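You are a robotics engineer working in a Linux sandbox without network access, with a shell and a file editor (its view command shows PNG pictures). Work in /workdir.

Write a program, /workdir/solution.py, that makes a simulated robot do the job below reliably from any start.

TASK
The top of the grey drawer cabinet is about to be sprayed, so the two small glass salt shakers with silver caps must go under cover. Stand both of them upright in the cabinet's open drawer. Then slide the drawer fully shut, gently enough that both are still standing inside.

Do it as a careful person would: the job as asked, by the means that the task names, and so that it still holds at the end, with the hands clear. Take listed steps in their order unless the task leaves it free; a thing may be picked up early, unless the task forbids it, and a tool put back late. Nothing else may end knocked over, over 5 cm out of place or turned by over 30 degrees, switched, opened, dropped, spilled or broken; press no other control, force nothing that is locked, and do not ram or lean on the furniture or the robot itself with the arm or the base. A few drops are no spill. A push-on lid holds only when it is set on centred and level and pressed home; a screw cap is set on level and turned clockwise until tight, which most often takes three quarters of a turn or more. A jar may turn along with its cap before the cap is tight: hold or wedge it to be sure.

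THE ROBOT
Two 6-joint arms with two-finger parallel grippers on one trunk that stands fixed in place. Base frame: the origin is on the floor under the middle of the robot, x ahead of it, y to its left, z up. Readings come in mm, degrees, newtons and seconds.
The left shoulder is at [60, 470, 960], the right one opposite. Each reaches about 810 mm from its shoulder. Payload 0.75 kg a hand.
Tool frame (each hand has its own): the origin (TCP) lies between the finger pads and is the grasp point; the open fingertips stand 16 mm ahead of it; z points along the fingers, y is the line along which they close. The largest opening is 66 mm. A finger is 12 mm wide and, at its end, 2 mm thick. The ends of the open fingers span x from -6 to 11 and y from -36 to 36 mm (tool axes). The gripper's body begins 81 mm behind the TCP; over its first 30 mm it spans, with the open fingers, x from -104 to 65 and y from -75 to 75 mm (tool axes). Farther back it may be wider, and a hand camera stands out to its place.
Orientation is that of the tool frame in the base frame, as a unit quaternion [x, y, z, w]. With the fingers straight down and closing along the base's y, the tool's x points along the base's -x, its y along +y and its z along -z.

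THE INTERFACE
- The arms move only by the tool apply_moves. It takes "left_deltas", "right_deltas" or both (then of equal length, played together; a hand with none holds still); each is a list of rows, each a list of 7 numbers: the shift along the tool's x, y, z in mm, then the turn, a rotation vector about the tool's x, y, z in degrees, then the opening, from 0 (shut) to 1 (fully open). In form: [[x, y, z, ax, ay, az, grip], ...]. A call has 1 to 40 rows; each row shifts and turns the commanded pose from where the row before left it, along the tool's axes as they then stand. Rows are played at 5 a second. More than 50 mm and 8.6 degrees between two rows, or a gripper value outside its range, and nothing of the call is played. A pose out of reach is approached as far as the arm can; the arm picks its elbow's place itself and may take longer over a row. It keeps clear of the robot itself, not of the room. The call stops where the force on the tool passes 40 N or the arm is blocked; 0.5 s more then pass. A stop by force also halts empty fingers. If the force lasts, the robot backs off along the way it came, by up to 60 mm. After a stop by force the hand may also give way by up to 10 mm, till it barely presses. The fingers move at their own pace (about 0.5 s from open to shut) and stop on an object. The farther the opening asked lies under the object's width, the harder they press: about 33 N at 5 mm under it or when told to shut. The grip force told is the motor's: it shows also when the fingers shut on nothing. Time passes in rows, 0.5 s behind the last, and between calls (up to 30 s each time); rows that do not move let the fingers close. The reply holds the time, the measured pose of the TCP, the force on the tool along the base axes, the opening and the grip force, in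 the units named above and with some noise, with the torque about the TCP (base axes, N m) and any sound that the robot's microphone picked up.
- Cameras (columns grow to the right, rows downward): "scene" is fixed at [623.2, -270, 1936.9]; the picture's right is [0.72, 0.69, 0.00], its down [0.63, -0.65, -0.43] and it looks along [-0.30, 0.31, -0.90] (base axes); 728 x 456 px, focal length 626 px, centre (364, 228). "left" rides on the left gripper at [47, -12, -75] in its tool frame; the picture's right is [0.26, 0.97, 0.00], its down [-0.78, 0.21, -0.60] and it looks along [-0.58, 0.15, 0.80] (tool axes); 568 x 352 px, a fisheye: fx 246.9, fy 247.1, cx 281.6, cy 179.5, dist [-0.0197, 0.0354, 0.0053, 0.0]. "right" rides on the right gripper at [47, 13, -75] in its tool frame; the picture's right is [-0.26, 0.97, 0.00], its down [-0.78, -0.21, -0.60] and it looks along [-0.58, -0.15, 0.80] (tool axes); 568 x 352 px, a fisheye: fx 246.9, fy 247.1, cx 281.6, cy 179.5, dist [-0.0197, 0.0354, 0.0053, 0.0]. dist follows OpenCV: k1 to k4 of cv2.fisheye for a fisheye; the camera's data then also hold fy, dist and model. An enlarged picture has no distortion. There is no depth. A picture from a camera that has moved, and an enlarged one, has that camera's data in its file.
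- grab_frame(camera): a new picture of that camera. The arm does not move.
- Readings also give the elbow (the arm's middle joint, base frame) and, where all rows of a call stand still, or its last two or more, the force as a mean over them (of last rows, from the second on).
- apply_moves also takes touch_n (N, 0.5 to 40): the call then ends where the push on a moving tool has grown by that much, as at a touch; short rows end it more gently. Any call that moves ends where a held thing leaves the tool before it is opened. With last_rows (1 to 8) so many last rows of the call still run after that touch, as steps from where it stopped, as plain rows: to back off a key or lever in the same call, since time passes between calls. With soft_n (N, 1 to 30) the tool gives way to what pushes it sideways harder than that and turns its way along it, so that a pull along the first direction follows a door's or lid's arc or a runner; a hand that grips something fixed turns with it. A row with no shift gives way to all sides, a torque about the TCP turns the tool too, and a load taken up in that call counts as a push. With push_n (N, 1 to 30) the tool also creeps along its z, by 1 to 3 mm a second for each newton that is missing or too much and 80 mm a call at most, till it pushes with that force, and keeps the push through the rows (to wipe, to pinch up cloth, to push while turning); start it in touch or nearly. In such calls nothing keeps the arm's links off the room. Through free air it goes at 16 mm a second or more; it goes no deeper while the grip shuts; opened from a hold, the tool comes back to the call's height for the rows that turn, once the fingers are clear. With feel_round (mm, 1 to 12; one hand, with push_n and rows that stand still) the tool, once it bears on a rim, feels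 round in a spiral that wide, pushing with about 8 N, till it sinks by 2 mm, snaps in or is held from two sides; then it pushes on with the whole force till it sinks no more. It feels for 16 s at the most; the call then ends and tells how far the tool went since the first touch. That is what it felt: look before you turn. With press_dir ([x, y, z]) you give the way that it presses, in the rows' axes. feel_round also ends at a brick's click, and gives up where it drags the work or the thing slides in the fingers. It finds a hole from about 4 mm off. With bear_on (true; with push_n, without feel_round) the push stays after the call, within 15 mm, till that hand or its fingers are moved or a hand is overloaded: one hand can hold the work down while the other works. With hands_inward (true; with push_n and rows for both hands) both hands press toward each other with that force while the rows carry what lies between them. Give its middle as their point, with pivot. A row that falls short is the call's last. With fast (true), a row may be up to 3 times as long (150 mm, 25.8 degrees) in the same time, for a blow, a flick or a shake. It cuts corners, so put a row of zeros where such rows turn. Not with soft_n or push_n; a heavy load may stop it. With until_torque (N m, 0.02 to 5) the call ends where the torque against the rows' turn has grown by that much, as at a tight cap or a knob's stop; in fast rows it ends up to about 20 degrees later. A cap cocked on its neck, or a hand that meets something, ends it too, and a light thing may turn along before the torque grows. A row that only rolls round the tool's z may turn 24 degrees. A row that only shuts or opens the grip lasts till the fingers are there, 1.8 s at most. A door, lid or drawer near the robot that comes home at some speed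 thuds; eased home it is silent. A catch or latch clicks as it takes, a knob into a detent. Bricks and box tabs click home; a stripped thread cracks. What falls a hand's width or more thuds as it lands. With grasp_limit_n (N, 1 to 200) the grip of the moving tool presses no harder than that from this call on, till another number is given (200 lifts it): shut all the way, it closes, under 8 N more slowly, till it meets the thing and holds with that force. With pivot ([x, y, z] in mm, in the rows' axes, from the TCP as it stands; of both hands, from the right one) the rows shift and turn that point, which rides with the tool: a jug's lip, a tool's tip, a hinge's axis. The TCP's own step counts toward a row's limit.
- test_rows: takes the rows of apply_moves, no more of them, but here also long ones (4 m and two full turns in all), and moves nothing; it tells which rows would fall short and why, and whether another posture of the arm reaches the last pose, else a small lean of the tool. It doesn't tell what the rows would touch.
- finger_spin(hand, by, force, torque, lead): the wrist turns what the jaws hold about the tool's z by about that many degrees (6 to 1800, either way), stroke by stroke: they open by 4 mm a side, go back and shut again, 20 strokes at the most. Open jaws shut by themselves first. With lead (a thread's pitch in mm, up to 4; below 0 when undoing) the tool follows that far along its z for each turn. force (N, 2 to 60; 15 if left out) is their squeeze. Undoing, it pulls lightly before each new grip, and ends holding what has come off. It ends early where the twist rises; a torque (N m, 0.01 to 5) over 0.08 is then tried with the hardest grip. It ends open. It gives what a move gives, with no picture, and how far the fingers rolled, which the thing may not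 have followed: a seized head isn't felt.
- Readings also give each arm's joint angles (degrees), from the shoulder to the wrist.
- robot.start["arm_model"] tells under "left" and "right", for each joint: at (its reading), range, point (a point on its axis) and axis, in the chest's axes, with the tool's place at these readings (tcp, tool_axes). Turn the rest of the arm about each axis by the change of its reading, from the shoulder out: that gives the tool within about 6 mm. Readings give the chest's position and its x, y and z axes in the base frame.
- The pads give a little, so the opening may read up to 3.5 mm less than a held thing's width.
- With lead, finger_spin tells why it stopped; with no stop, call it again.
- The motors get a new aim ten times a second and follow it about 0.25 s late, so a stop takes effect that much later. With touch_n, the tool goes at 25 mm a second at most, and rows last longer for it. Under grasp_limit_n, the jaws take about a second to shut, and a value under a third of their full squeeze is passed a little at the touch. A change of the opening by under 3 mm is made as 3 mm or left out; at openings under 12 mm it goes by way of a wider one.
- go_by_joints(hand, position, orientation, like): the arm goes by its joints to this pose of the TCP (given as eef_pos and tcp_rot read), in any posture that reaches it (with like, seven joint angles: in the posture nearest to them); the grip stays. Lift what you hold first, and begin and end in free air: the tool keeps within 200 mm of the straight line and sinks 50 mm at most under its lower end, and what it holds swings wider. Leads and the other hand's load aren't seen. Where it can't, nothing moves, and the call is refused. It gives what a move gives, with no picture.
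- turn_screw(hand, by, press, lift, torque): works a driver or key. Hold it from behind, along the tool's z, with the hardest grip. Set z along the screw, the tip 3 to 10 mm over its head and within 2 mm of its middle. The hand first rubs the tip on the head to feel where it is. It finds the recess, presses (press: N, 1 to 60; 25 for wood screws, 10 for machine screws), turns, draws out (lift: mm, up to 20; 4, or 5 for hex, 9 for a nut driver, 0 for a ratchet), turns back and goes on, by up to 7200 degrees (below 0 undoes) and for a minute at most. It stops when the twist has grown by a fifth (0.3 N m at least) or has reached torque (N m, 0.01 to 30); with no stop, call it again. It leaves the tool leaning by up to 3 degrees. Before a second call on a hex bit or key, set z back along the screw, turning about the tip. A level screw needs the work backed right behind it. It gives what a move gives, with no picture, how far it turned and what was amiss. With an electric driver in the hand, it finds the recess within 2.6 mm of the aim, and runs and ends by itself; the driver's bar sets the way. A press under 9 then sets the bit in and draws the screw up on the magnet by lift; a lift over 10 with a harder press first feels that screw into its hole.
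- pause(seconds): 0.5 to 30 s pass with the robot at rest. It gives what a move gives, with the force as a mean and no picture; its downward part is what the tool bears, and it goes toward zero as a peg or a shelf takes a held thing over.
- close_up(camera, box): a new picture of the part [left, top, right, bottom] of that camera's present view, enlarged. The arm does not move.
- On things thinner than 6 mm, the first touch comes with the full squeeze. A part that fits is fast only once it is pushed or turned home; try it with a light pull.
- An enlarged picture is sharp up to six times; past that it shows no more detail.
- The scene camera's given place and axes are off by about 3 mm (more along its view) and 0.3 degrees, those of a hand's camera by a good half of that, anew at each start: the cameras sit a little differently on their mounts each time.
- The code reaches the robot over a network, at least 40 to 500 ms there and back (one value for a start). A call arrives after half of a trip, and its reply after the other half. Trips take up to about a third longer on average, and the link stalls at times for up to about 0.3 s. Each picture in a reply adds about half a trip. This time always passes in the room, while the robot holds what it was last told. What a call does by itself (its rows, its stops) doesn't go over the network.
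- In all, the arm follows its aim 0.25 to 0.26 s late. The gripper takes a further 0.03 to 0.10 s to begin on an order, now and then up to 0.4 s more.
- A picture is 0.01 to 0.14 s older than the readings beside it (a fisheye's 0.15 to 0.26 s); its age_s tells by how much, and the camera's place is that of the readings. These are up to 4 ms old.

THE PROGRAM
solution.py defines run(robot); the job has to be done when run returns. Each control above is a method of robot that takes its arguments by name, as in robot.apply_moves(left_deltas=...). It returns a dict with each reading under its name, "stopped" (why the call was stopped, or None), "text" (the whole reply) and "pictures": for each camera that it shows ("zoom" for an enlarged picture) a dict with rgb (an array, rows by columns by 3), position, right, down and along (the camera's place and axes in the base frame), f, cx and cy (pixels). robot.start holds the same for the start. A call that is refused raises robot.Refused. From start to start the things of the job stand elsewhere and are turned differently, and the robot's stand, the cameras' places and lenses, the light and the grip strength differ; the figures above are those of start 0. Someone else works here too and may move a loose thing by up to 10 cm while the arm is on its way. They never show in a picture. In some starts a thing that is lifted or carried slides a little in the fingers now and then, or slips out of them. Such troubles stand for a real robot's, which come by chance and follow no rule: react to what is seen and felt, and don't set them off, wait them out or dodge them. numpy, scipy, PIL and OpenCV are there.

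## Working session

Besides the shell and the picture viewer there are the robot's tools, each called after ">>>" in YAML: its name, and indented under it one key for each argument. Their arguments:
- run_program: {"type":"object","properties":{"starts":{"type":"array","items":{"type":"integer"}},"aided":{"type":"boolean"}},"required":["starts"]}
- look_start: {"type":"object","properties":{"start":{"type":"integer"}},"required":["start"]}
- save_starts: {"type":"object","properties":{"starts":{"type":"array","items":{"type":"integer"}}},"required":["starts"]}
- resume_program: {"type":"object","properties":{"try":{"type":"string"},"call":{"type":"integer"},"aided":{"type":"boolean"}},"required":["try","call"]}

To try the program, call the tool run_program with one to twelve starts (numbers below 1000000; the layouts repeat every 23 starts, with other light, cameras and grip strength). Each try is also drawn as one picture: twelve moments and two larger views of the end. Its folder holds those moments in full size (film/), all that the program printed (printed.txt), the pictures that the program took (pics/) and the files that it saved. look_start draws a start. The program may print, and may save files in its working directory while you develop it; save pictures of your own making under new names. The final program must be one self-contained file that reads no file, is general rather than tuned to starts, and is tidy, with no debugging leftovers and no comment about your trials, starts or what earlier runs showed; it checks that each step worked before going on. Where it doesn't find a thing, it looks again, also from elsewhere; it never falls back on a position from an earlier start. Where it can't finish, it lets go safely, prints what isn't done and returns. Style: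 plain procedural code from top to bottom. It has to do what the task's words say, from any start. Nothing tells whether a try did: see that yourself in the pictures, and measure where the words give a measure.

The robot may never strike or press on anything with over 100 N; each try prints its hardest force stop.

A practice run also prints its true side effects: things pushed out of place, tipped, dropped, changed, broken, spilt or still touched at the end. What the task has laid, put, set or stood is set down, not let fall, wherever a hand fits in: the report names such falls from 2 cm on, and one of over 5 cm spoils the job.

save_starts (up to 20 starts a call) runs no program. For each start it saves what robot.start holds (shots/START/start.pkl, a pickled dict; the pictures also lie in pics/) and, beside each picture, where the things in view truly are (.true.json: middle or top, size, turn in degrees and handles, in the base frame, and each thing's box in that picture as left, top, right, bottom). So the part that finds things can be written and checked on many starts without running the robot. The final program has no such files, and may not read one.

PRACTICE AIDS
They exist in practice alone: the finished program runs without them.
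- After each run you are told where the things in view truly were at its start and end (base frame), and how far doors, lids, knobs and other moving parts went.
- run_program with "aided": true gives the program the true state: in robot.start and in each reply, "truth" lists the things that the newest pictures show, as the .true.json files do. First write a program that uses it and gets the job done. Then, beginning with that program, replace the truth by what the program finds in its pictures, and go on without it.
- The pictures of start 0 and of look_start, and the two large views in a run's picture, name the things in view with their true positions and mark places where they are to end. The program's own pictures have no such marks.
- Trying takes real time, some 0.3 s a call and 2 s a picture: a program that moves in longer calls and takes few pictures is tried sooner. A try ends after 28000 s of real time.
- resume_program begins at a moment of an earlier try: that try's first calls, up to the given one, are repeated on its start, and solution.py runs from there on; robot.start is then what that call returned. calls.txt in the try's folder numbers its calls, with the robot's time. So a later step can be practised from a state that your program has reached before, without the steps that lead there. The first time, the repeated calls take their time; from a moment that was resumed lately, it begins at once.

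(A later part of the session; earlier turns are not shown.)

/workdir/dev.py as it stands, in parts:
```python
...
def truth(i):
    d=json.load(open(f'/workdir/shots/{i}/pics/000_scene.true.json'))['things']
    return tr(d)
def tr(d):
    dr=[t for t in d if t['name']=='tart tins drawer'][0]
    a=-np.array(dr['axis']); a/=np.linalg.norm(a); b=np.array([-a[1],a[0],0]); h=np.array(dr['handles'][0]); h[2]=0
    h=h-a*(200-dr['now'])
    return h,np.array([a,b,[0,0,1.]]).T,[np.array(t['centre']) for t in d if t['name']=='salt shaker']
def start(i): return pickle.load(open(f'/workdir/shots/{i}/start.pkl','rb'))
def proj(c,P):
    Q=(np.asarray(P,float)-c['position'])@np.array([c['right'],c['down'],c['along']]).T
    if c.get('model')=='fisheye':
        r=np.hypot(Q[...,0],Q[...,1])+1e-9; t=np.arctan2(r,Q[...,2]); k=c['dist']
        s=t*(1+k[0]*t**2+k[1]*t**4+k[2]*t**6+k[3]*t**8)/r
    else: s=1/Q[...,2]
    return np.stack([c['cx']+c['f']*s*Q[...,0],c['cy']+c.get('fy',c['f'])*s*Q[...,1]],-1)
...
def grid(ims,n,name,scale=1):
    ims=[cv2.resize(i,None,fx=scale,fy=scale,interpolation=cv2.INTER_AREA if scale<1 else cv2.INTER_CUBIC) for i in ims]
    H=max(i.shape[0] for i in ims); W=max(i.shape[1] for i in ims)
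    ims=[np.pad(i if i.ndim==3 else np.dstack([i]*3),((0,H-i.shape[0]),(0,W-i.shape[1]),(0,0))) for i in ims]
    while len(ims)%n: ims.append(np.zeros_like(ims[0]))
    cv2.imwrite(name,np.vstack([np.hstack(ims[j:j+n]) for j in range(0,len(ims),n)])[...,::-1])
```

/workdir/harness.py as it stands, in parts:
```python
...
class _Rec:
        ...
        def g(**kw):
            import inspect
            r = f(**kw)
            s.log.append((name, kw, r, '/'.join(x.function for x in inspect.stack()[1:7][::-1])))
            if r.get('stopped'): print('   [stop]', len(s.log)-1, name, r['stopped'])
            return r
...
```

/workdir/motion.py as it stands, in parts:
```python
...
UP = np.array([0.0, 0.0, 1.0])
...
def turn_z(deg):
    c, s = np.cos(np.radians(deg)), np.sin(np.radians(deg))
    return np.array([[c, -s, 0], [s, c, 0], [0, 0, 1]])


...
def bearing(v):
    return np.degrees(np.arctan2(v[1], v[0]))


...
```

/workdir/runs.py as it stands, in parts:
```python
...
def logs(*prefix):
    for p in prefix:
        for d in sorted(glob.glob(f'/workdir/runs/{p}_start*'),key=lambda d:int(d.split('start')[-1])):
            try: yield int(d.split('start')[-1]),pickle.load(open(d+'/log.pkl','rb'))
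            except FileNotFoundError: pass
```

View /workdir/v/a.png

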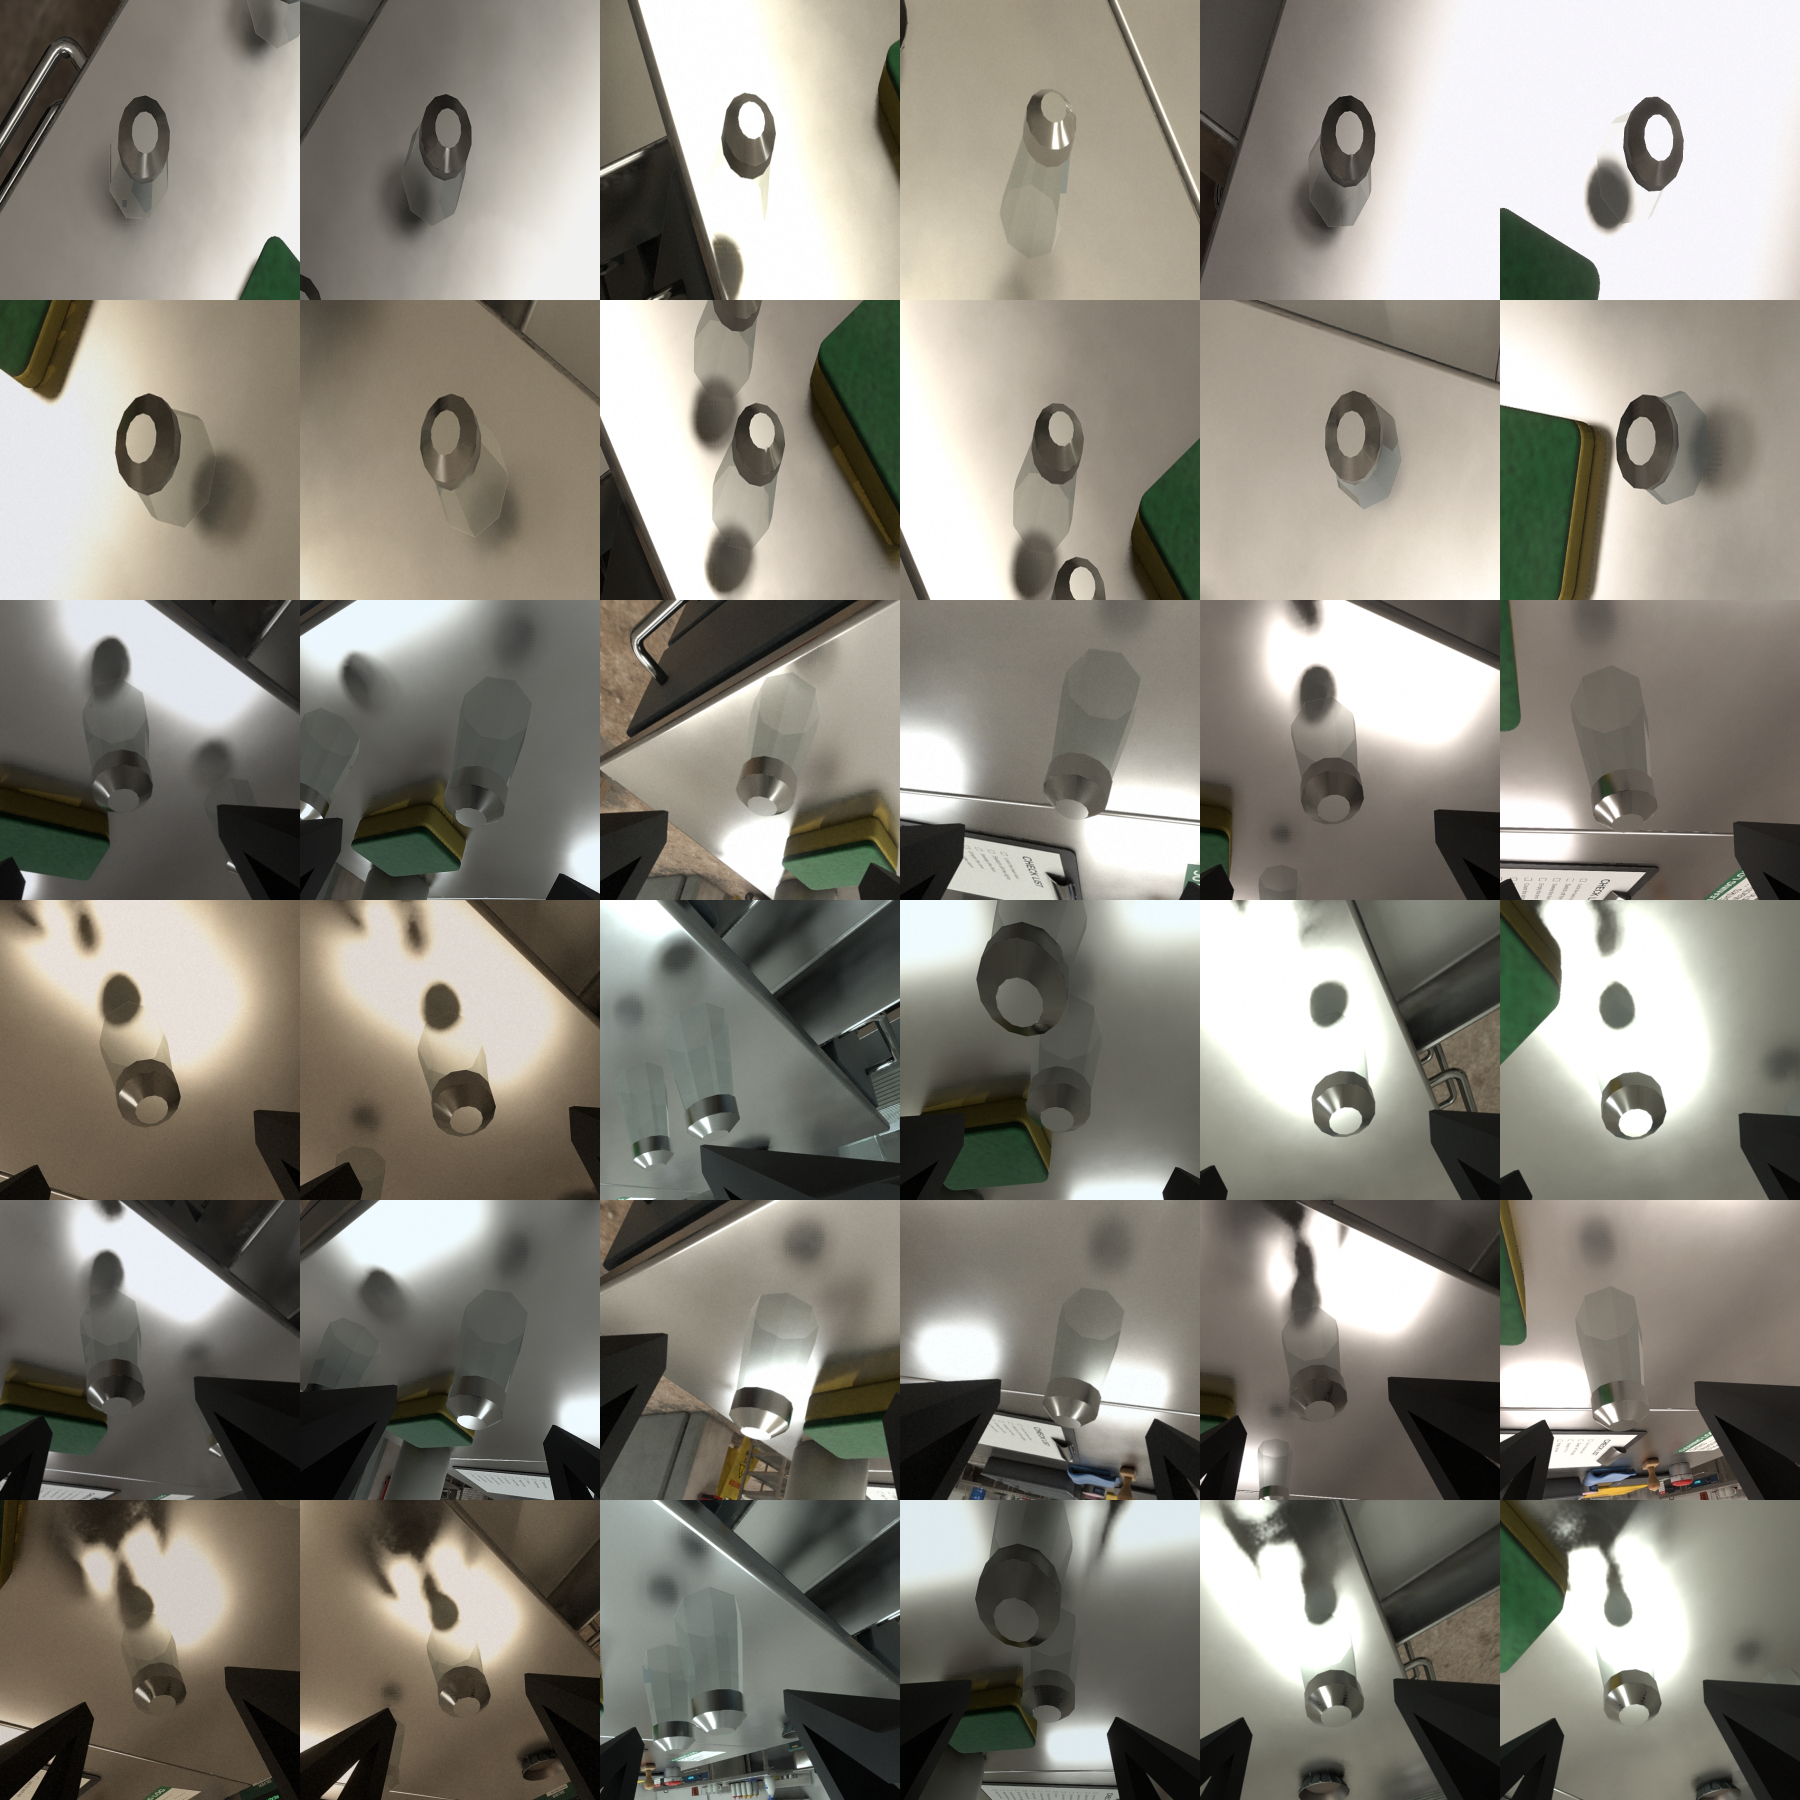

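```bash
cd /workdir; cat > vision.py <<'E'
import numpy as np
import cv2
from scipy.spatial.transform import Rotation
from motion import *

STEP_UP, THIN_BAR, BLUE_EDGE = 0, 1, 2


def project(pic, points):
    q = (points - pic["position"]) @ np.array([pic["right"], pic["down"], pic["along"]]).T
    if pic.get("model") == "fisheye":
        r = np.hypot(q[..., 0], q[..., 1]) + 1e-9
        t = np.arctan2(r, q[..., 2])
        scale = t * np.polyval([*pic["dist"][::-1], 1], t * t) / r
    else:
        scale = 1 / np.maximum(q[..., 2], 1)
    return np.stack([pic["cx"] + pic["f"] * scale * q[..., 0], pic["cy"] + pic.get("fy", pic["f"]) * scale * q[..., 1]], -1)


def sample(image, uv):
    return cv2.remap(image, np.ascontiguousarray(uv, np.float32), None, cv2.INTER_LINEAR, borderValue=(np.nan,) * 4)


def across(pic, points, tangents):
    t = project(pic, points + tangents) - project(pic, points)
    return t[..., ::-1] * [1, -1] / (np.linalg.norm(t, axis=-1, keepdims=True) + 1e-9)


def search(score, mean, spread, blurs, count):
    """Cross-entropy search for the parameters with the best score, from coarse to fine."""
    rng = np.random.default_rng(0)
    cov = np.diag(np.square(spread))
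    for i, blur in enumerate(blurs):
        trials = rng.multivariate_normal(mean, cov, max(int(count * 0.72**i), 300))
        trials[0] = mean
        scores = score(trials, blur)
        elite = trials[np.argsort(-scores)[:max(len(trials) // 40, 18)]]
        mean, cov = elite.mean(0), 1.5 * np.cov(elite.T) + np.diag(np.square(spread)) * 1e-4
    return mean, scores.max()


def cabinet_marks():
    """Rows of: point, direction to the brighter or bluer side, kind, weight, whether it slides with the drawer."""
    marks = []

    def add(p0, p1, side, kind, step, weight, slides):
        n = int(np.linalg.norm(np.subtract(p1, p0)) / step) + 1
        marks.extend([*p, *side, kind, weight, slides] for p in np.linspace(p0, p1, n))

    add((0, -330, 900), (0, 330, 900), (1, 0, 0), STEP_UP, 14, 1, 0)
    add((2.5, -96, 864), (2.5, 96, 864), (1, 0, 0), BLUE_EDGE, 10, 1, 1)
    add((16.5, -96, 864), (16.5, 96, 864), (-1, 0, 0), BLUE_EDGE, 10, 0.5, 1)
    add((-33, -52, 820), (-33, 52, 820), (1, 0, 0), THIN_BAR, 13, 0.5, 1)
    for s in (-1, 1):
        add((5, s * 104.3, 864), (14, s * 104.3, 864), (0, -s, 0), BLUE_EDGE, 3, 1, 1)
        add((32, s * 92.7, 850), (182, s * 92.7, 850), (0, 1, 0), THIN_BAR, 8, 1, 1)
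        add((-19, s * 67, 820), (-7, s * 67, 820), (0, 1, 0), THIN_BAR, 4, 0.5, 1)
        add((12, s * 342, 900), (212, s * 342, 900), (0, -s, 0), STEP_UP, 25, 1, 0)
        add((-33, s * 219 - 52, 820), (-33, s * 219 + 52, 820), (1, 0, 0), THIN_BAR, 13, 0.5, 0)
    return np.array(marks)


MARKS = cabinet_marks()


def shades(pic, blur, hidden=False):
    rgb = np.log(pic["rgb"].astype(np.float32) + 12)
    return [np.where(hidden, np.nan, cv2.GaussianBlur(a, (0, 0), blur)) for a in (rgb.mean(2), 3 * (rgb[..., 2] - rgb[..., 0]))]


def cabinet_score(pic, layers, points, sides, blur):
    uv = project(pic, points)
    step = across(pic, points[0], np.cross(sides, UP))
    step *= np.sign(((project(pic, points[0] + sides) - uv[0]) * step).sum(1, keepdims=True)) * (1 + 1.3 * blur)
    total = 0
    for kind in (STEP_UP, THIN_BAR, BLUE_EDGE):
        m, layer = MARKS[:, 6] == kind, layers[kind == BLUE_EDGE]
        high, low = sample(layer, uv[:, m] + step[m]), sample(layer, uv[:, m] - step[m])
        if kind == THIN_BAR:
            high, low = sample(layer, uv[:, m]), np.maximum(high, low)
        d = np.maximum(np.nan_to_num(high - low), -0.05)
        total = total + d / (np.abs(d) + (0.15 if kind == THIN_BAR else 0.4)) @ MARKS[m, 7]
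    return total / MARKS[:, 7].sum()


def mark_places(poses):
    """The marks in the base frame for rows of x, y, yaw and how far the drawer is out."""
    local = MARKS[:, :3] - poses[:, 3, None, None] * MARKS[:, 8:] * [1, 0, 0]
    turns = Rotation.from_rotvec(poses[:, 2:3] * UP, degrees=True).as_matrix()
    return local @ turns.transpose(0, 2, 1) + (poses[:, :3] * [1, 1, 0])[:, None], MARKS[:, 3:6] @ turns[0].T


def fit_cabinet(pic, pose, spread, blurs):
    def score(poses, blur):
        return cabinet_score(pic, shades(pic, blur), *mark_places(poses), blur)
    return search(score, pose, spread, blurs, 1200)


def plate_guesses(pic):
    """Poses of the cabinet that put the drawer's front on the most clearly blue strips of the picture."""
    x, y = np.meshgrid(np.arange(0, 800, 4.0), np.arange(-700, 700, 4.0))
    blue = np.nan_to_num(sample(shades(pic, 1)[1], project(pic, np.dstack([x, y, 0 * x + 864]))), nan=0)
    u, v = np.meshgrid(np.arange(-120, 121, 4.0), np.arange(-120, 121, 4.0))
    guesses = []
    for yaw in range(-90, 91, 4):
        a, b, _ = np.moveaxis(np.dstack([u, v, 0 * u]) @ turn_z(yaw), 2, 0)
        strips = [((np.abs(a - off) < 7) & (np.abs(b) < 104)).astype(np.float32) for off in (0, -24, 24)]
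        middle, near, far = [cv2.filter2D(blue, -1, s / s.sum()) for s in strips]
        gain = middle - np.maximum(near, far)
        for i in np.flatnonzero((gain == cv2.dilate(gain, np.ones((15, 15)))) & (gain > 0.3 * gain.max())):
            edge = np.array([x.flat[i], y.flat[i], 0]) + 190 * turn_z(yaw)[:, 0]
            guesses.append((gain.flat[i], np.array([edge[0], edge[1], yaw, 200])))
    kept = []
    for _, pose in sorted(guesses, key=lambda g: -g[0]):
        if all(np.linalg.norm(pose - other) > 50 for other in kept):
            kept.append(pose)
    return kept[:8]
E
cat > t6.py <<'E'
from dev import *; from vision import *; from runs import *
import time
np.set_printoptions(suppress=True,linewidth=170,precision=1)
P=[(i,start(i)['pictures']['scene']) for i in range(40)]+[(i,[l for l in L if l[3]=='scene'][0][2]['pictures']['scene']) for i,L in logs('009')]
for i,c in P:
    o,R,S=truth(i); e=o+233*R[:,0]; T=np.array([e[0],e[1],bearing(R[:,0]),200])
    t=time.time(); G=plate_guesses(c)
    F=[fit_cabinet(c,g,[10,10,3,8],(2.5,2,1.5,1,1,.8,.8,.8)) for g in G]
    k=np.argmax([f[1] for f in F]); d=F[k][0]-T
    print(i,k,'%.2f'%F[k][1],'second %.2f'%max([f[1] for f in F if np.linalg.norm(f[0]-F[k][0])>20]+[0]),(R.T@[d[0],d[1],0])[:2],d[2:],'%.1fs'%(time.time()-t))
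E
python3 t6.py
```

```text
0 0 0.36 second 0.24 [-3.5 -0.4] [-0.5  1.1] 1.5s
1 5 0.10 second 0.09 [-275.9  561.1] [  4.6 -11.4] 1.4s
2 4 0.12 second 0.11 [210.  -92.4] [-0.9  7.4] 1.6s
3 0 0.48 second 0.14 [ 4.4 -2. ] [ 0.1 -0.2] 1.6s
4 0 0.38 second 0.27 [-2.1  0.1] [0.1 1.4] 1.5s
5 2 0.45 second 0.07 [-1.3  1.4] [-0.1  1.4] 1.5s
6 4 0.45 second 0.19 [-0.2 -4.9] [-0.1  0.5] 1.6s
7 5 0.04 second 0.04 [-123.  -463.5] [130.    5.1] 1.5s
8 0 0.14 second 0.07 [330.3 333.8] [-89.5  51.9] 1.6s
9 0 0.45 second 0.24 [ 3.3 -3.7] [ 0.1 -0.6] 1.5s
10 5 0.07 second 0.06 [-224.1  646.6] [83.  -6.2] 1.5s
11 2 0.11 second 0.09 [228.5  -3.6] [-1.6  8.9] 1.5s
12 0 0.52 second 0.11 [-1.2  2.7] [-0.3  0.5] 1.4s
13 0 0.55 second 0.33 [-6.2 -1.3] [0.2 0.5] 1.5s
14 0 0.49 second 0.33 [11.5 -4. ] [-0.3 -1.3] 1.5s
15 0 0.44 second 0.23 [-5.6 -1. ] [-0.   1.7] 1.6s
16 0 0.49 second 0.22 [ 7.3 -4.4] [-0.3  0.9] 1.5s
17 0 0.48 second 0.27 [ 2.8 -0.5] [0. 1.] 1.5s
18 0 0.58 second 0.28 [-0.  -1.2] [0.1 0.5] 1.5s
19 3 0.62 second 0.29 [ 2.9 -1.9] [ 0.1 -0.3] 1.4s
20 0 0.52 second 0.04 [-2.5  6.3] [-0.1  0.1] 1.5s
21 5 0.14 second 0.13 [197.9 109.4] [  4.  -15.8] 1.6s
22 5 0.08 second 0.05 [  99.4 -481.1] [46.  -4.8] 1.5s
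23 3 0.10 second 0.04 [ 216.7 -150. ] [-0.5  4.1] 1.5s
24 4 0.06 second 0.05 [-278.   534.2] [ -3.3 -22.2] 1.5s
25 1 0.14 second 0.13 [233.3  79.8] [0.2 4. ] 1.6s
26 6 0.42 second 0.04 [-6.5  4.2] [-0.   1.3] 1.5s
27 0 0.40 second 0.22 [-0.5  4.6] [0.  1.4] 1.6s
28 3 0.52 second 0.22 [-5.8 -5. ] [0.2 0.7] 1.5s
29 6 0.06 second 0.04 [ 188.9 -398.7] [-10.2  -8.5] 1.6s
30 0 0.65 second 0.28 [-3.1  0.3] [-0.  -0.8] 1.6s
31 0 0.54 second 0.32 [ 1.8 -4.2] [ 0.1 -1.9] 1.6s
32 0 0.52 second 0.36 [4.9 2.6] [ 0.3 -0.2] 1.6s
33 0 0.44 second 0.17 [-0.3  1.9] [0.1 0.2] 1.6s
34 0 0.57 second 0.27 [-1.3  8.5] [ 0.1 -0.5] 1.6s
35 6 0.12 second 0.10 [ 144.  -519.4] [ 44.7 -37.4] 1.7s
36 0 0.33 second 0.25 [-6.1  0.6] [-0.2  2.3] 1.5s
37 0 0.40 second 0.26 [0.7 2.5] [-0.4  1.6] 1.6s
38 1 0.36 second 0.31 [  1.6 -38.8] [0.3 2.2] 1.6s
39 0 0.47 second 0.21 [ 6.  -5.8] [-0.1  0.9] 1.5s
0 0 0.37 second 0.27 [-3.3 -0.7] [-0.6  1.9] 1.5s
1 3 0.09 second 0.08 [ 344.9 -189.9] [88.5 10.7] 1.5s
4 0 0.40 second 0.23 [-2.2  0.1] [0.1 1.3] 1.5s
5 2 0.45 second 0.07 [-1.3  1.3] [-0.1  1.5] 1.5s
6 3 0.50 second 0.28 [-0.6 -4.6] [-0. -0.] 1.6s
15 0 0.46 second 0.25 [-5.5 -0.9] [-0.1  0.7] 1.7s
```

```bash
cd /workdir; python3 - <<'E'
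s=open('vision.py').read()
i=s.index('def plate_guesses')
s=s[:i]+'''def cabinet_guesses(pic):
    """The best few poses from a coarse sweep over the space in front of the robot."""
    x, y = np.meshgrid(np.arange(250, 750, 12.0), np.arange(-550, 550, 16.0))
    layers, guesses = shades(pic, 2.5), []
    for yaw in np.arange(-90, 91, 3.0):
        poses = np.stack([x.ravel(), y.ravel(), 0 * x.ravel() + yaw, 0 * x.ravel() + 200], 1)
        scores = cabinet_score(pic, layers, *mark_places(poses), 2.5)
        guesses += [(scores[i], poses[i]) for i in np.argsort(-scores)[:10]]
    kept = []
    for _, pose in sorted(guesses, key=lambda g: -g[0]):
        if all(np.linalg.norm(pose - other) > 30 for other in kept):
            kept.append(pose)
    return kept[:6]
'''
open('vision.py','w').write(s)
E
sed -i 's/plate_guesses/cabinet_guesses/' t6.py; python3 t6.py
```

```text
0 1 0.39 second 0.29 [-4.8 -0.9] [-0.1  1. ] 3.7s
1 0 0.52 second 0.32 [-5.1 -0.5] [0. 1.] 3.7s
2 1 0.45 second 0.26 [-7.8 -0.4] [-0.2  0.3] 3.7s
3 3 0.48 second 0.30 [ 4.4 -2. ] [ 0.1 -0.2] 3.8s
4 0 0.38 second 0.28 [-2.2  0.1] [0.1 1.3] 4.0s
5 1 0.45 second 0.24 [-1.4  1.3] [-0.1  1.3] 3.9s
6 0 0.45 second 0.23 [-0.3 -4.9] [-0.1  0.5] 3.6s
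7 0 0.47 second 0.29 [-7.8 -2.4] [0.1 0.6] 3.6s
8 1 0.55 second 0.29 [ 0.  -5.8] [-0.3 -1.1] 3.6s
9 0 0.45 second 0.26 [ 3.3 -3.7] [ 0.1 -0.7] 3.8s
10 0 0.48 second 0.31 [-7.   4.8] [ 0.1 -0.5] 3.9s
11 3 0.40 second 0.27 [ 7.2 -4.8] [-0.7  2. ] 4.1s
12 1 0.52 second 0.29 [-1.2  2.6] [-0.4  0.4] 4.1s
13 2 0.55 second 0.27 [-6.2 -1.5] [0.1 0.6] 4.2s
14 2 0.49 second 0.18 [11.5 -4. ] [-0.3 -1.3] 4.1s
15 0 0.44 second 0.27 [-5.6 -1. ] [-0.   1.7] 4.1s
16 2 0.49 second 0.27 [ 7.3 -4.4] [-0.3  1. ] 4.0s
17 0 0.48 second 0.30 [ 2.8 -0.5] [0. 1.] 4.2s
18 0 0.58 second 0.30 [ 0.  -1.2] [0.1 0.6] 4.3s
19 1 0.62 second 0.15 [ 2.8 -1.9] [ 0.1 -0.3] 4.1s
20 2 0.52 second 0.28 [-2.6  6.4] [-0.1 -0. ] 4.2s
21 4 0.47 second 0.26 [-0.1  4.8] [-0.2  0.4] 4.2s
22 2 0.52 second 0.30 [ 0.2 -2.8] [-0.1  0.4] 4.4s
23 0 0.36 second 0.22 [ 0.6 -3.2] [-0.2 -0.2] 4.0s
24 1 0.49 second 0.28 [ 5.9 -4.8] [-0.3 -0.3] 4.1s
25 3 0.39 second 0.24 [10.1 -1. ] [-0.3  0.3] 4.3s
26 1 0.42 second 0.22 [-6.5  4.2] [-0.1  1.1] 4.3s
27 1 0.40 second 0.22 [-0.4  4.6] [0.  1.5] 4.0s
28 5 0.52 second 0.28 [-5.8 -4.9] [0.2 0.8] 4.0s
29 2 0.49 second 0.28 [ 2.6 -1.3] [-0.1  1.5] 4.2s
30 2 0.65 second 0.31 [-3.1  0.3] [-0.  -0.8] 4.0s
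31 2 0.54 second 0.32 [ 1.8 -4.2] [ 0.1 -1.9] 4.1s
32 2 0.52 second 0.36 [5.2 2.2] [0.3 0.3] 4.0s
33 2 0.44 second 0.30 [0.  1.8] [-0.   0.6] 4.0s
34 2 0.57 second 0.37 [-1.3  8.6] [ 0.1 -0.5] 3.9s
35 1 0.51 second 0.29 [ 2.7 -0.9] [ 0.1 -1. ] 3.6s
36 2 0.35 second 0.25 [-7.5  0.3] [0.3 0.7] 3.7s
37 3 0.42 second 0.26 [-0.1  1.7] [-0.3  0.4] 3.7s
38 1 0.53 second 0.35 [ 1.4 -5.5] [0.4 2.3] 3.7s
39 0 0.47 second 0.30 [ 6.  -5.8] [-0.1  1. ] 3.8s
0 2 0.39 second 0.30 [-3.5 -1.1] [-0.3  2.1] 3.8s
1 0 0.51 second 0.30 [-5.  -0.5] [-0.   0.9] 3.7s
4 1 0.40 second 0.26 [-2.2  0.1] [0.1 1.5] 3.7s
5 1 0.45 second 0.24 [-1.3  1.3] [-0.1  1.5] 4.1s
6 2 0.50 second 0.29 [-0.6 -4.6] [-0. -0.] 4.4s
15 1 0.46 second 0.28 [-5.6 -0.8] [-0.   0.1] 4.0s
```

```bash
cd /workdir; sed -i 's/shades(pic, 2.5), \[\]/shades(pic, 3.5), []/; s/mark_places(poses), 2.5)/mark_places(poses), 3.5)/; s/kept\[:6\]/kept[:12]/' vision.py; python3 t6.py | awk '{print $1,$2,$3,$5}' | tr '\n' ';'
```

```text
0 1 0.39 0.29;1 0 0.52 0.27;2 2 0.45 0.26;3 3 0.48 0.30;4 0 0.38 0.28;5 2 0.45 0.26;6 0 0.45 0.25;7 0 0.47 0.23;8 0 0.55 0.31;9 0 0.45 0.26;10 0 0.48 0.27;11 2 0.40 0.26;12 2 0.52 0.29;13 2 0.55 0.28;14 0 0.49 0.30;15 0 0.44 0.27;16 1 0.49 0.31;17 0 0.48 0.30;18 0 0.58 0.30;19 2 0.62 0.32;20 2 0.52 0.16;21 1 0.47 0.26;22 2 0.52 0.30;23 0 0.36 0.23;24 1 0.49 0.35;25 3 0.39 0.24;26 1 0.42 0.22;27 1 0.40 0.22;28 1 0.52 0.27;29 5 0.49 0.28;30 2 0.65 0.34;31 3 0.54 0.32;32 1 0.52 0.36;33 4 0.44 0.30;34 5 0.57 0.37;35 1 0.51 0.30;36 3 0.35 0.25;37 3 0.42 0.26;38 1 0.53 0.33;39 0 0.47 0.32;0 2 0.39 0.28;1 0 0.51 0.30;4 1 0.40 0.26;5 2 0.45 0.24;6 3 0.50 0.31;15 0 0.46 0.25;
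```

```bash
cd /workdir; cat >> vision.py <<'E'


def edge_field(pic):
    """Sharp edges as doubled-angle vectors, whatever their contrast; soft reflections drop out."""
    rgb = np.log(pic["rgb"].astype(np.float32) + 20)
    grey = rgb.mean(2, keepdims=True)
    layers = np.dstack([grey, 0.7 * cv2.GaussianBlur(rgb - grey, (0, 0), 0.8)])
    sharp = cv2.GaussianBlur(layers, (0, 0), 1.0) - cv2.GaussianBlur(layers, (0, 0), 4.0)
    gx, gy = cv2.Sobel(sharp, -1, 1, 0), cv2.Sobel(sharp, -1, 0, 1)
    energy = (gx * gx + gy * gy).sum(2)
    grain = max(np.median(energy[grey[..., 0] < np.log(262)]), 1e-4)
    scale = 0.5 * energy + cv2.GaussianBlur(energy, (0, 0), 3) + 4 * grain
    return np.dstack([(gx * gx - gy * gy).sum(2), 2 * (gx * gy).sum(2)]) / scale[..., None]
E
cat > t5.py <<'E'
from dev import *; from runs import *; from vision import *
ims=[]
def show(c):
    e=edge_field(c); return (np.clip(np.linalg.norm(e,axis=2),0,1)*255).astype('u1')
for i,L in logs('009'):
  if i in (1,6):
    for l in L:
        if l[3] in('shaker','lookzoom100','lookzoom50'):
            c=l[2]['pictures']['zoom']; im=show(c); ims.append(im[:,:568] if im.shape[1]==568 else im[:,80:648])
grid(ims,4,'v/a.png',.8)
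E
python3 t5.py
```

```text
(no output)
```

View /workdir/v/a.png

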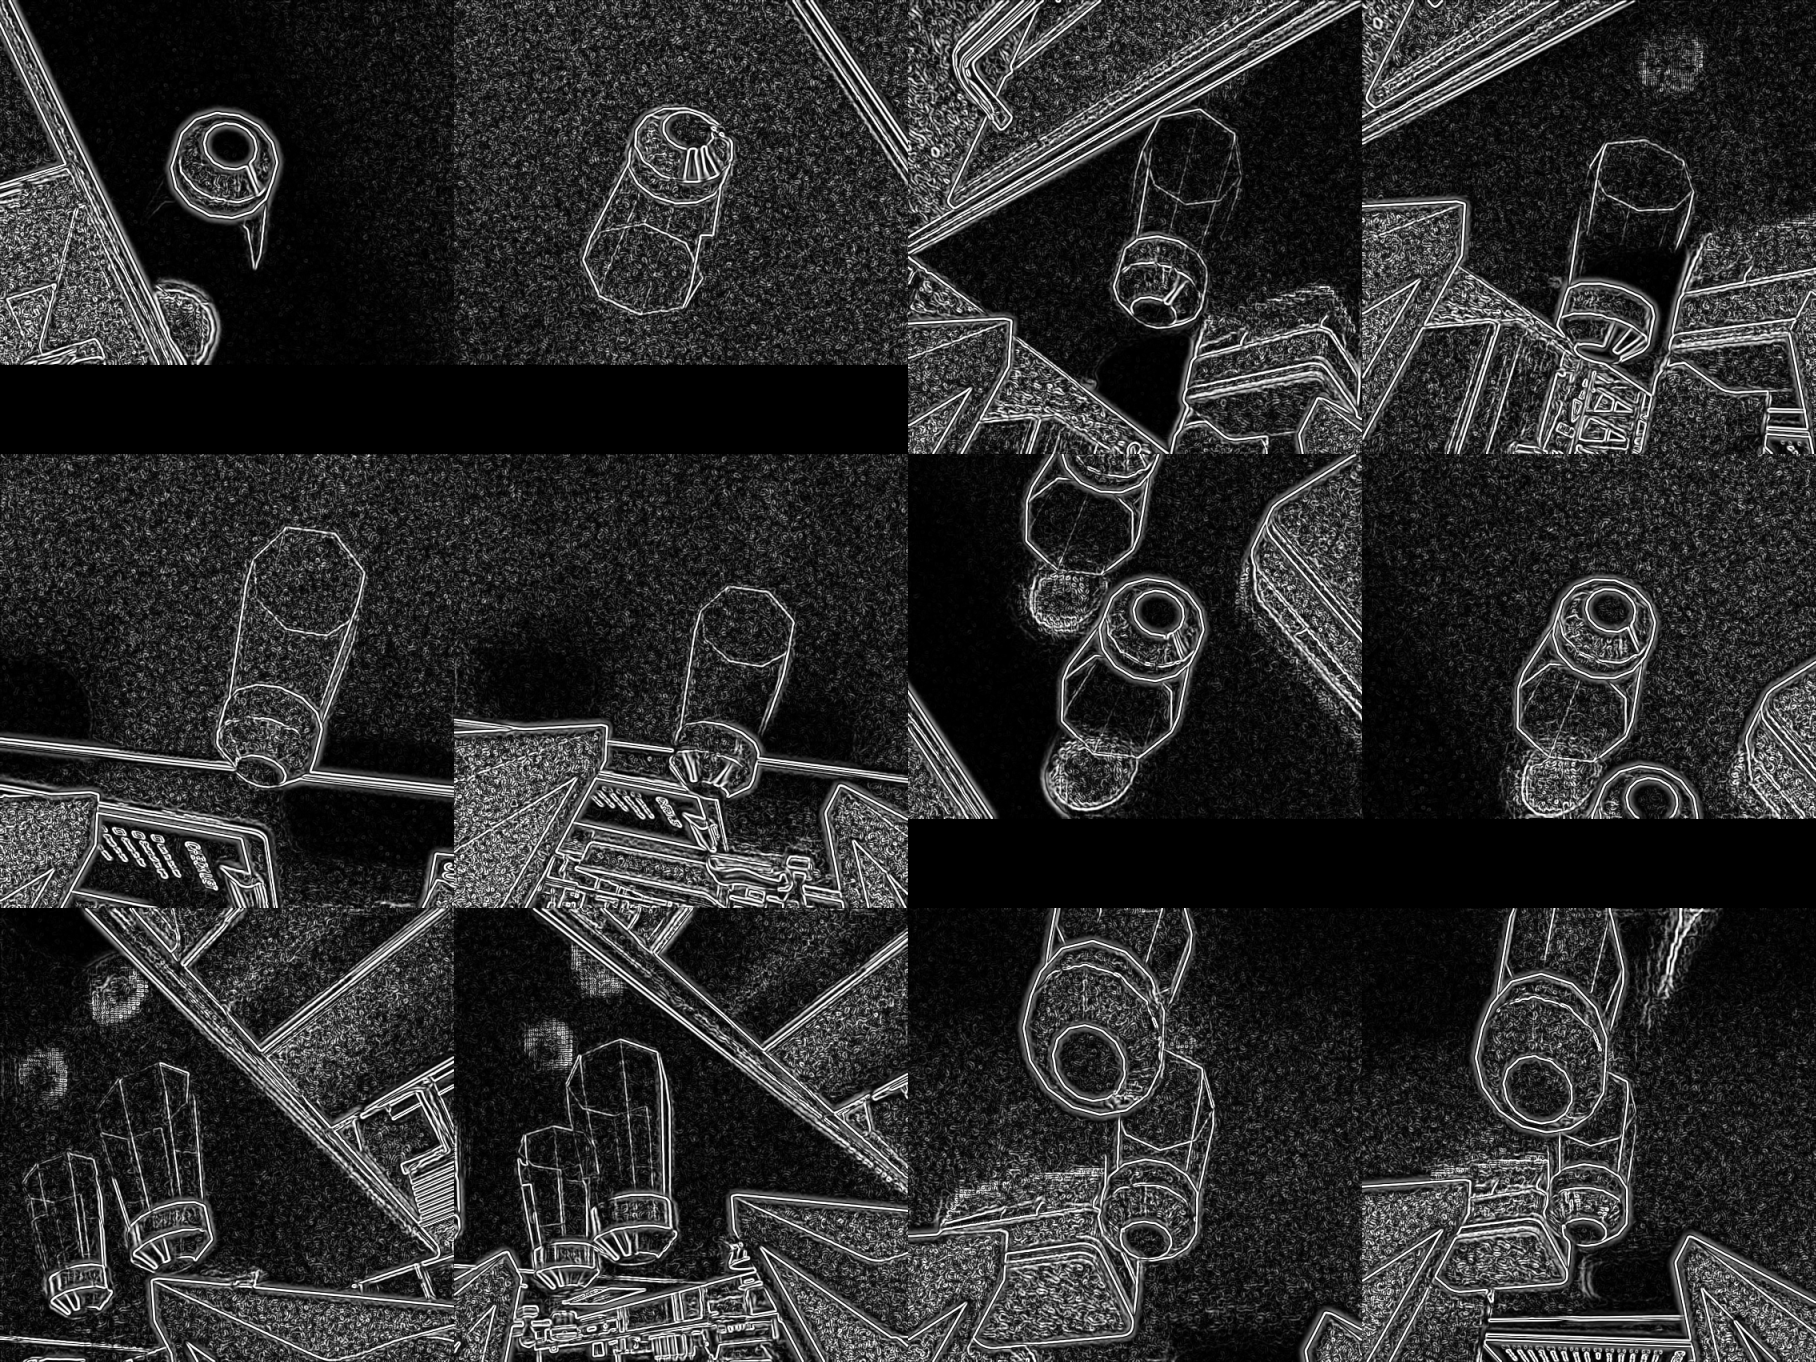

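```bash
cd /workdir; cat >> vision.py <<'E'


def shaker_outline(D=(8.0, 16.2, 64, 53, 19.0, 14.8, 73)):
    """Rows of: height, radius, angle from the side facing the camera, whether it runs lengthwise, weight."""
    rt, rc, z1, z0, rf, rn, h = D
    rows = [[h, rt, a, 0, 1] for a in range(0, 360, 30)]
    rows += [[z1, rc, a, 0, 0.8] for a in range(0, 360, 18)]
    rows += [[z0, rc, a, 0, 1] for a in range(-80, 81, 16)]
    rows += [[0, rf, a, 0, 0.5] for a in range(-84, 85, 14)]
    rows += [[z, rf + (rn - rf) * z / 53, a, 1, 0.5] for z in range(4, 46, 7) for a in (-86, 86)]
    rows += [[z, rc, a, 1, 0.5] for z in (56, 61) for a in (-86, 86)]
    return np.array(rows, np.float32)


OUTLINE = shaker_outline()


def unit(v):
    return v / (np.linalg.norm(v, axis=-1, keepdims=True) + 1e-9)


def outline_points(pic, caps, axes):
    height, radius, angle, lengthwise, _ = OUTLINE.T[:, :, None]
    side = unit(np.cross(axes, pic["position"] - caps))[:, None]
    axes = np.broadcast_to(axes, caps.shape)[:, None]
    front = np.cross(side, axes)
    c, s = np.cos(np.radians(angle)), np.sin(np.radians(angle))
    return (caps[:, None] + (height - CAP_HEIGHT) * axes + radius * (c * front + s * side),
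            np.where(lengthwise, axes, c * side - s * front))


def shaker_score(pic, field, caps, axes):
    points, tangents = outline_points(pic, caps, axes)
    n = across(pic, points, tangents)
    e = np.nan_to_num(sample(field, project(pic, points)))
    return (e[..., 0] * (n[..., 0]**2 - n[..., 1]**2) + 2 * e[..., 1] * n[..., 0] * n[..., 1]) @ OUTLINE[:, 4] / OUTLINE[:, 4].sum()


def fit_shaker(pic, field, cap, axis, shift, along, lean, blurs=(4, 3, 2, 1.5, 1, 1, 0.7, 0.7, 0.7), count=1500):
    """Refine the middle of the cap and the axis; the spreads are across the view, along it and in degrees."""
    ray = unit(cap - pic["position"])
    first = unit(np.cross(ray, pic["right"]))
    moves = np.array([first, np.cross(ray, first), ray])
    first = unit(np.cross(axis, ray))
    leans = np.radians([first, np.cross(axis, first)])

    def score(x, blur):
        return shaker_score(pic, cv2.GaussianBlur(field, (0, 0), blur), cap + x[:, :3] @ moves, unit(axis + x[:, 3:] @ leans))
    x, best = search(score, np.zeros(5), [shift, shift, along, lean, lean], blurs, count)
    return best, cap + x[:3] @ moves, unit(axis + x[3:] @ leans)
E
sed -i 's/^STEP_UP, THIN_BAR/CAP_HEIGHT = 60.0\nSTEP_UP, THIN_BAR/' vision.py
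cat > t7.py <<'E'
from dev import *; from runs import *; import vision; from vision import *
import time
np.set_printoptions(suppress=True,linewidth=170,precision=1)
data=[];ims=[]
for i,L in logs('009'):
    for l in L:
        if l[3] in('shaker','lookzoom100','lookzoom50'):
            c=l[2]['pictures']['zoom']; e=edge_field(c)
            S=[np.array([*t['centre'][:2],960.]) for t in l[2]['truth'] if t['name']=='salt shaker']
            s0=min(S,key=lambda s:np.linalg.norm(project(c,s-25*UP)-np.array(c['rgb'].shape[1::-1])/2))
            t=time.time()
            if l[3]=='shaker': r=fit_shaker(c,e,s0,UP,6,.1,.1,(6,4,3,2,1.5,1,1,.7,.7),2000)
            else: r=fit_shaker(c,e,s0,UP,9,5,2,(6,4,3,2,1.5,1,1,.7,.7,.7),4000)
            print(i,l[3],'%.2f'%r[0],r[1]-s0,np.degrees(r[2][:2]),'%.2f'%(time.time()-t))
            data.append((l[3],c,e,r))
            im=c['rgb'].copy()
            for uv in project(c,outline_points(c,r[1][None],r[2])[0][0]): cv2.circle(im,tuple(uv.round().astype(int)),2,(255,0,0),-1)
            u=np.clip(project(c,r[1]-20*UP).astype(int)-160,0,np.array(im.shape[1::-1])-320); ims.append(im[u[1]:u[1]+320,u[0]:u[0]+320])
pickle.dump(data,open('v/sh.pkl','wb'))
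grid(ims,6,'v/a.png',.9)
E
python3 t7.py
```

```text
0 shaker 0.51 [-3.8 -2.1 -0.5] [-0.3 -0.1] 0.09
0 shaker 0.50 [-3.7 -2.1 -0.5] [-0.5 -0. ] 0.09
0 lookzoom100 0.49 [ 1.  -3.3 -3. ] [2.  0.8] 0.17
0 lookzoom50 0.45 [ 2.2 -4.8 -1.5] [4.5 0.1] 0.17
0 lookzoom100 0.46 [ 5.2  0.9 -3. ] [ 1.2 -5.2] 0.17
0 lookzoom50 0.46 [ 4.2 -3.5 -2.9] [ 2.3 -5.6] 0.17
1 shaker 0.45 [-3.2 -0.5 -2.2] [-0.3 -0.5] 0.10
1 shaker 0.40 [-3.4  1.  -1.4] [ 0.4 -0.3] 0.10
1 lookzoom100 0.42 [ 4.9 -5.3 -6.7] [-5.4  0.3] 0.16
1 lookzoom50 0.47 [ 5.3 -9.6 -6.4] [-0.9 -5.5] 0.16
1 lookzoom100 0.45 [ 6.1 -3.8 -5.7] [ 3.8 -2.3] 0.16
1 lookzoom50 0.39 [ 4.6 -5.3 -3. ] [ 3.8 -5.4] 0.16
4 shaker 0.50 [-1.8 -0.7 -0.1] [ 0.3 -0.4] 0.09
4 shaker 0.50 [-1.6 -0.4 -0.4] [-0.3  0.2] 0.10
4 lookzoom100 0.63 [ 3.1  4.7 -0.3] [ 1.8 -1.3] 0.18
4 lookzoom50 0.50 [ 3.   3.7 -0.6] [ 1.9 -1.4] 0.17
4 lookzoom100 0.46 [5.6 3.7 1. ] [ 3. -1.] 0.16
4 lookzoom50 0.40 [7.  3.  0.2] [ 2.5 -0.4] 0.16
5 shaker 0.55 [ 0.4  2.3 -1. ] [ 0.2 -0.1] 0.09
5 shaker 0.48 [ 1.1  2.2 -0.9] [-0.1 -0. ] 0.09
5 lookzoom100 0.61 [ 7.9 -2.8 -1.7] [-5.9  5.4] 0.17
5 lookzoom50 0.41 [5.1 1.3 0.6] [-3.2  4.1] 0.16
5 lookzoom100 0.63 [12.   0.3  0.2] [-6.4  4.7] 0.16
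5 lookzoom50 0.47 [7.6 2.9 1.1] [-5.5  5.2] 0.16
6 shaker 0.50 [-0.8 -4.5 -1.8] [-0.6 -0.2] 0.09
6 shaker 0.49 [-0.7 -4.3 -2.4] [-0.4 -0.1] 0.09
6 lookzoom100 0.41 [8.  0.7 1.7] [ 3.6 -0.9] 0.17
6 lookzoom50 0.38 [ 9.5 -0.9 -3.3] [5.6 2.1] 0.17
6 lookzoom100 0.51 [ 5.5 -7.5 -1.8] [-3.2  0.6] 0.17
6 lookzoom50 0.47 [ 5.9 -5.7 -1.6] [-3.7  0.1] 0.17
15 shaker 0.50 [-2.3  3.7 -0.2] [ 0.2 -0.6] 0.09
15 shaker 0.52 [-2.4  3.  -0.5] [ 0.4 -0. ] 0.09
15 lookzoom100 0.66 [ 4.1 11.5  2.5] [-5.6 -4.5] 0.17
15 lookzoom50 0.52 [1.4 8.6 3.7] [-4.6 -3.7] 0.18
15 lookzoom100 0.65 [7.2 5.8 2.8] [-7.3 -1.9] 0.18
15 lookzoom50 0.55 [4.4 3.9 3.6] [-7.4 -0.4] 0.16
```

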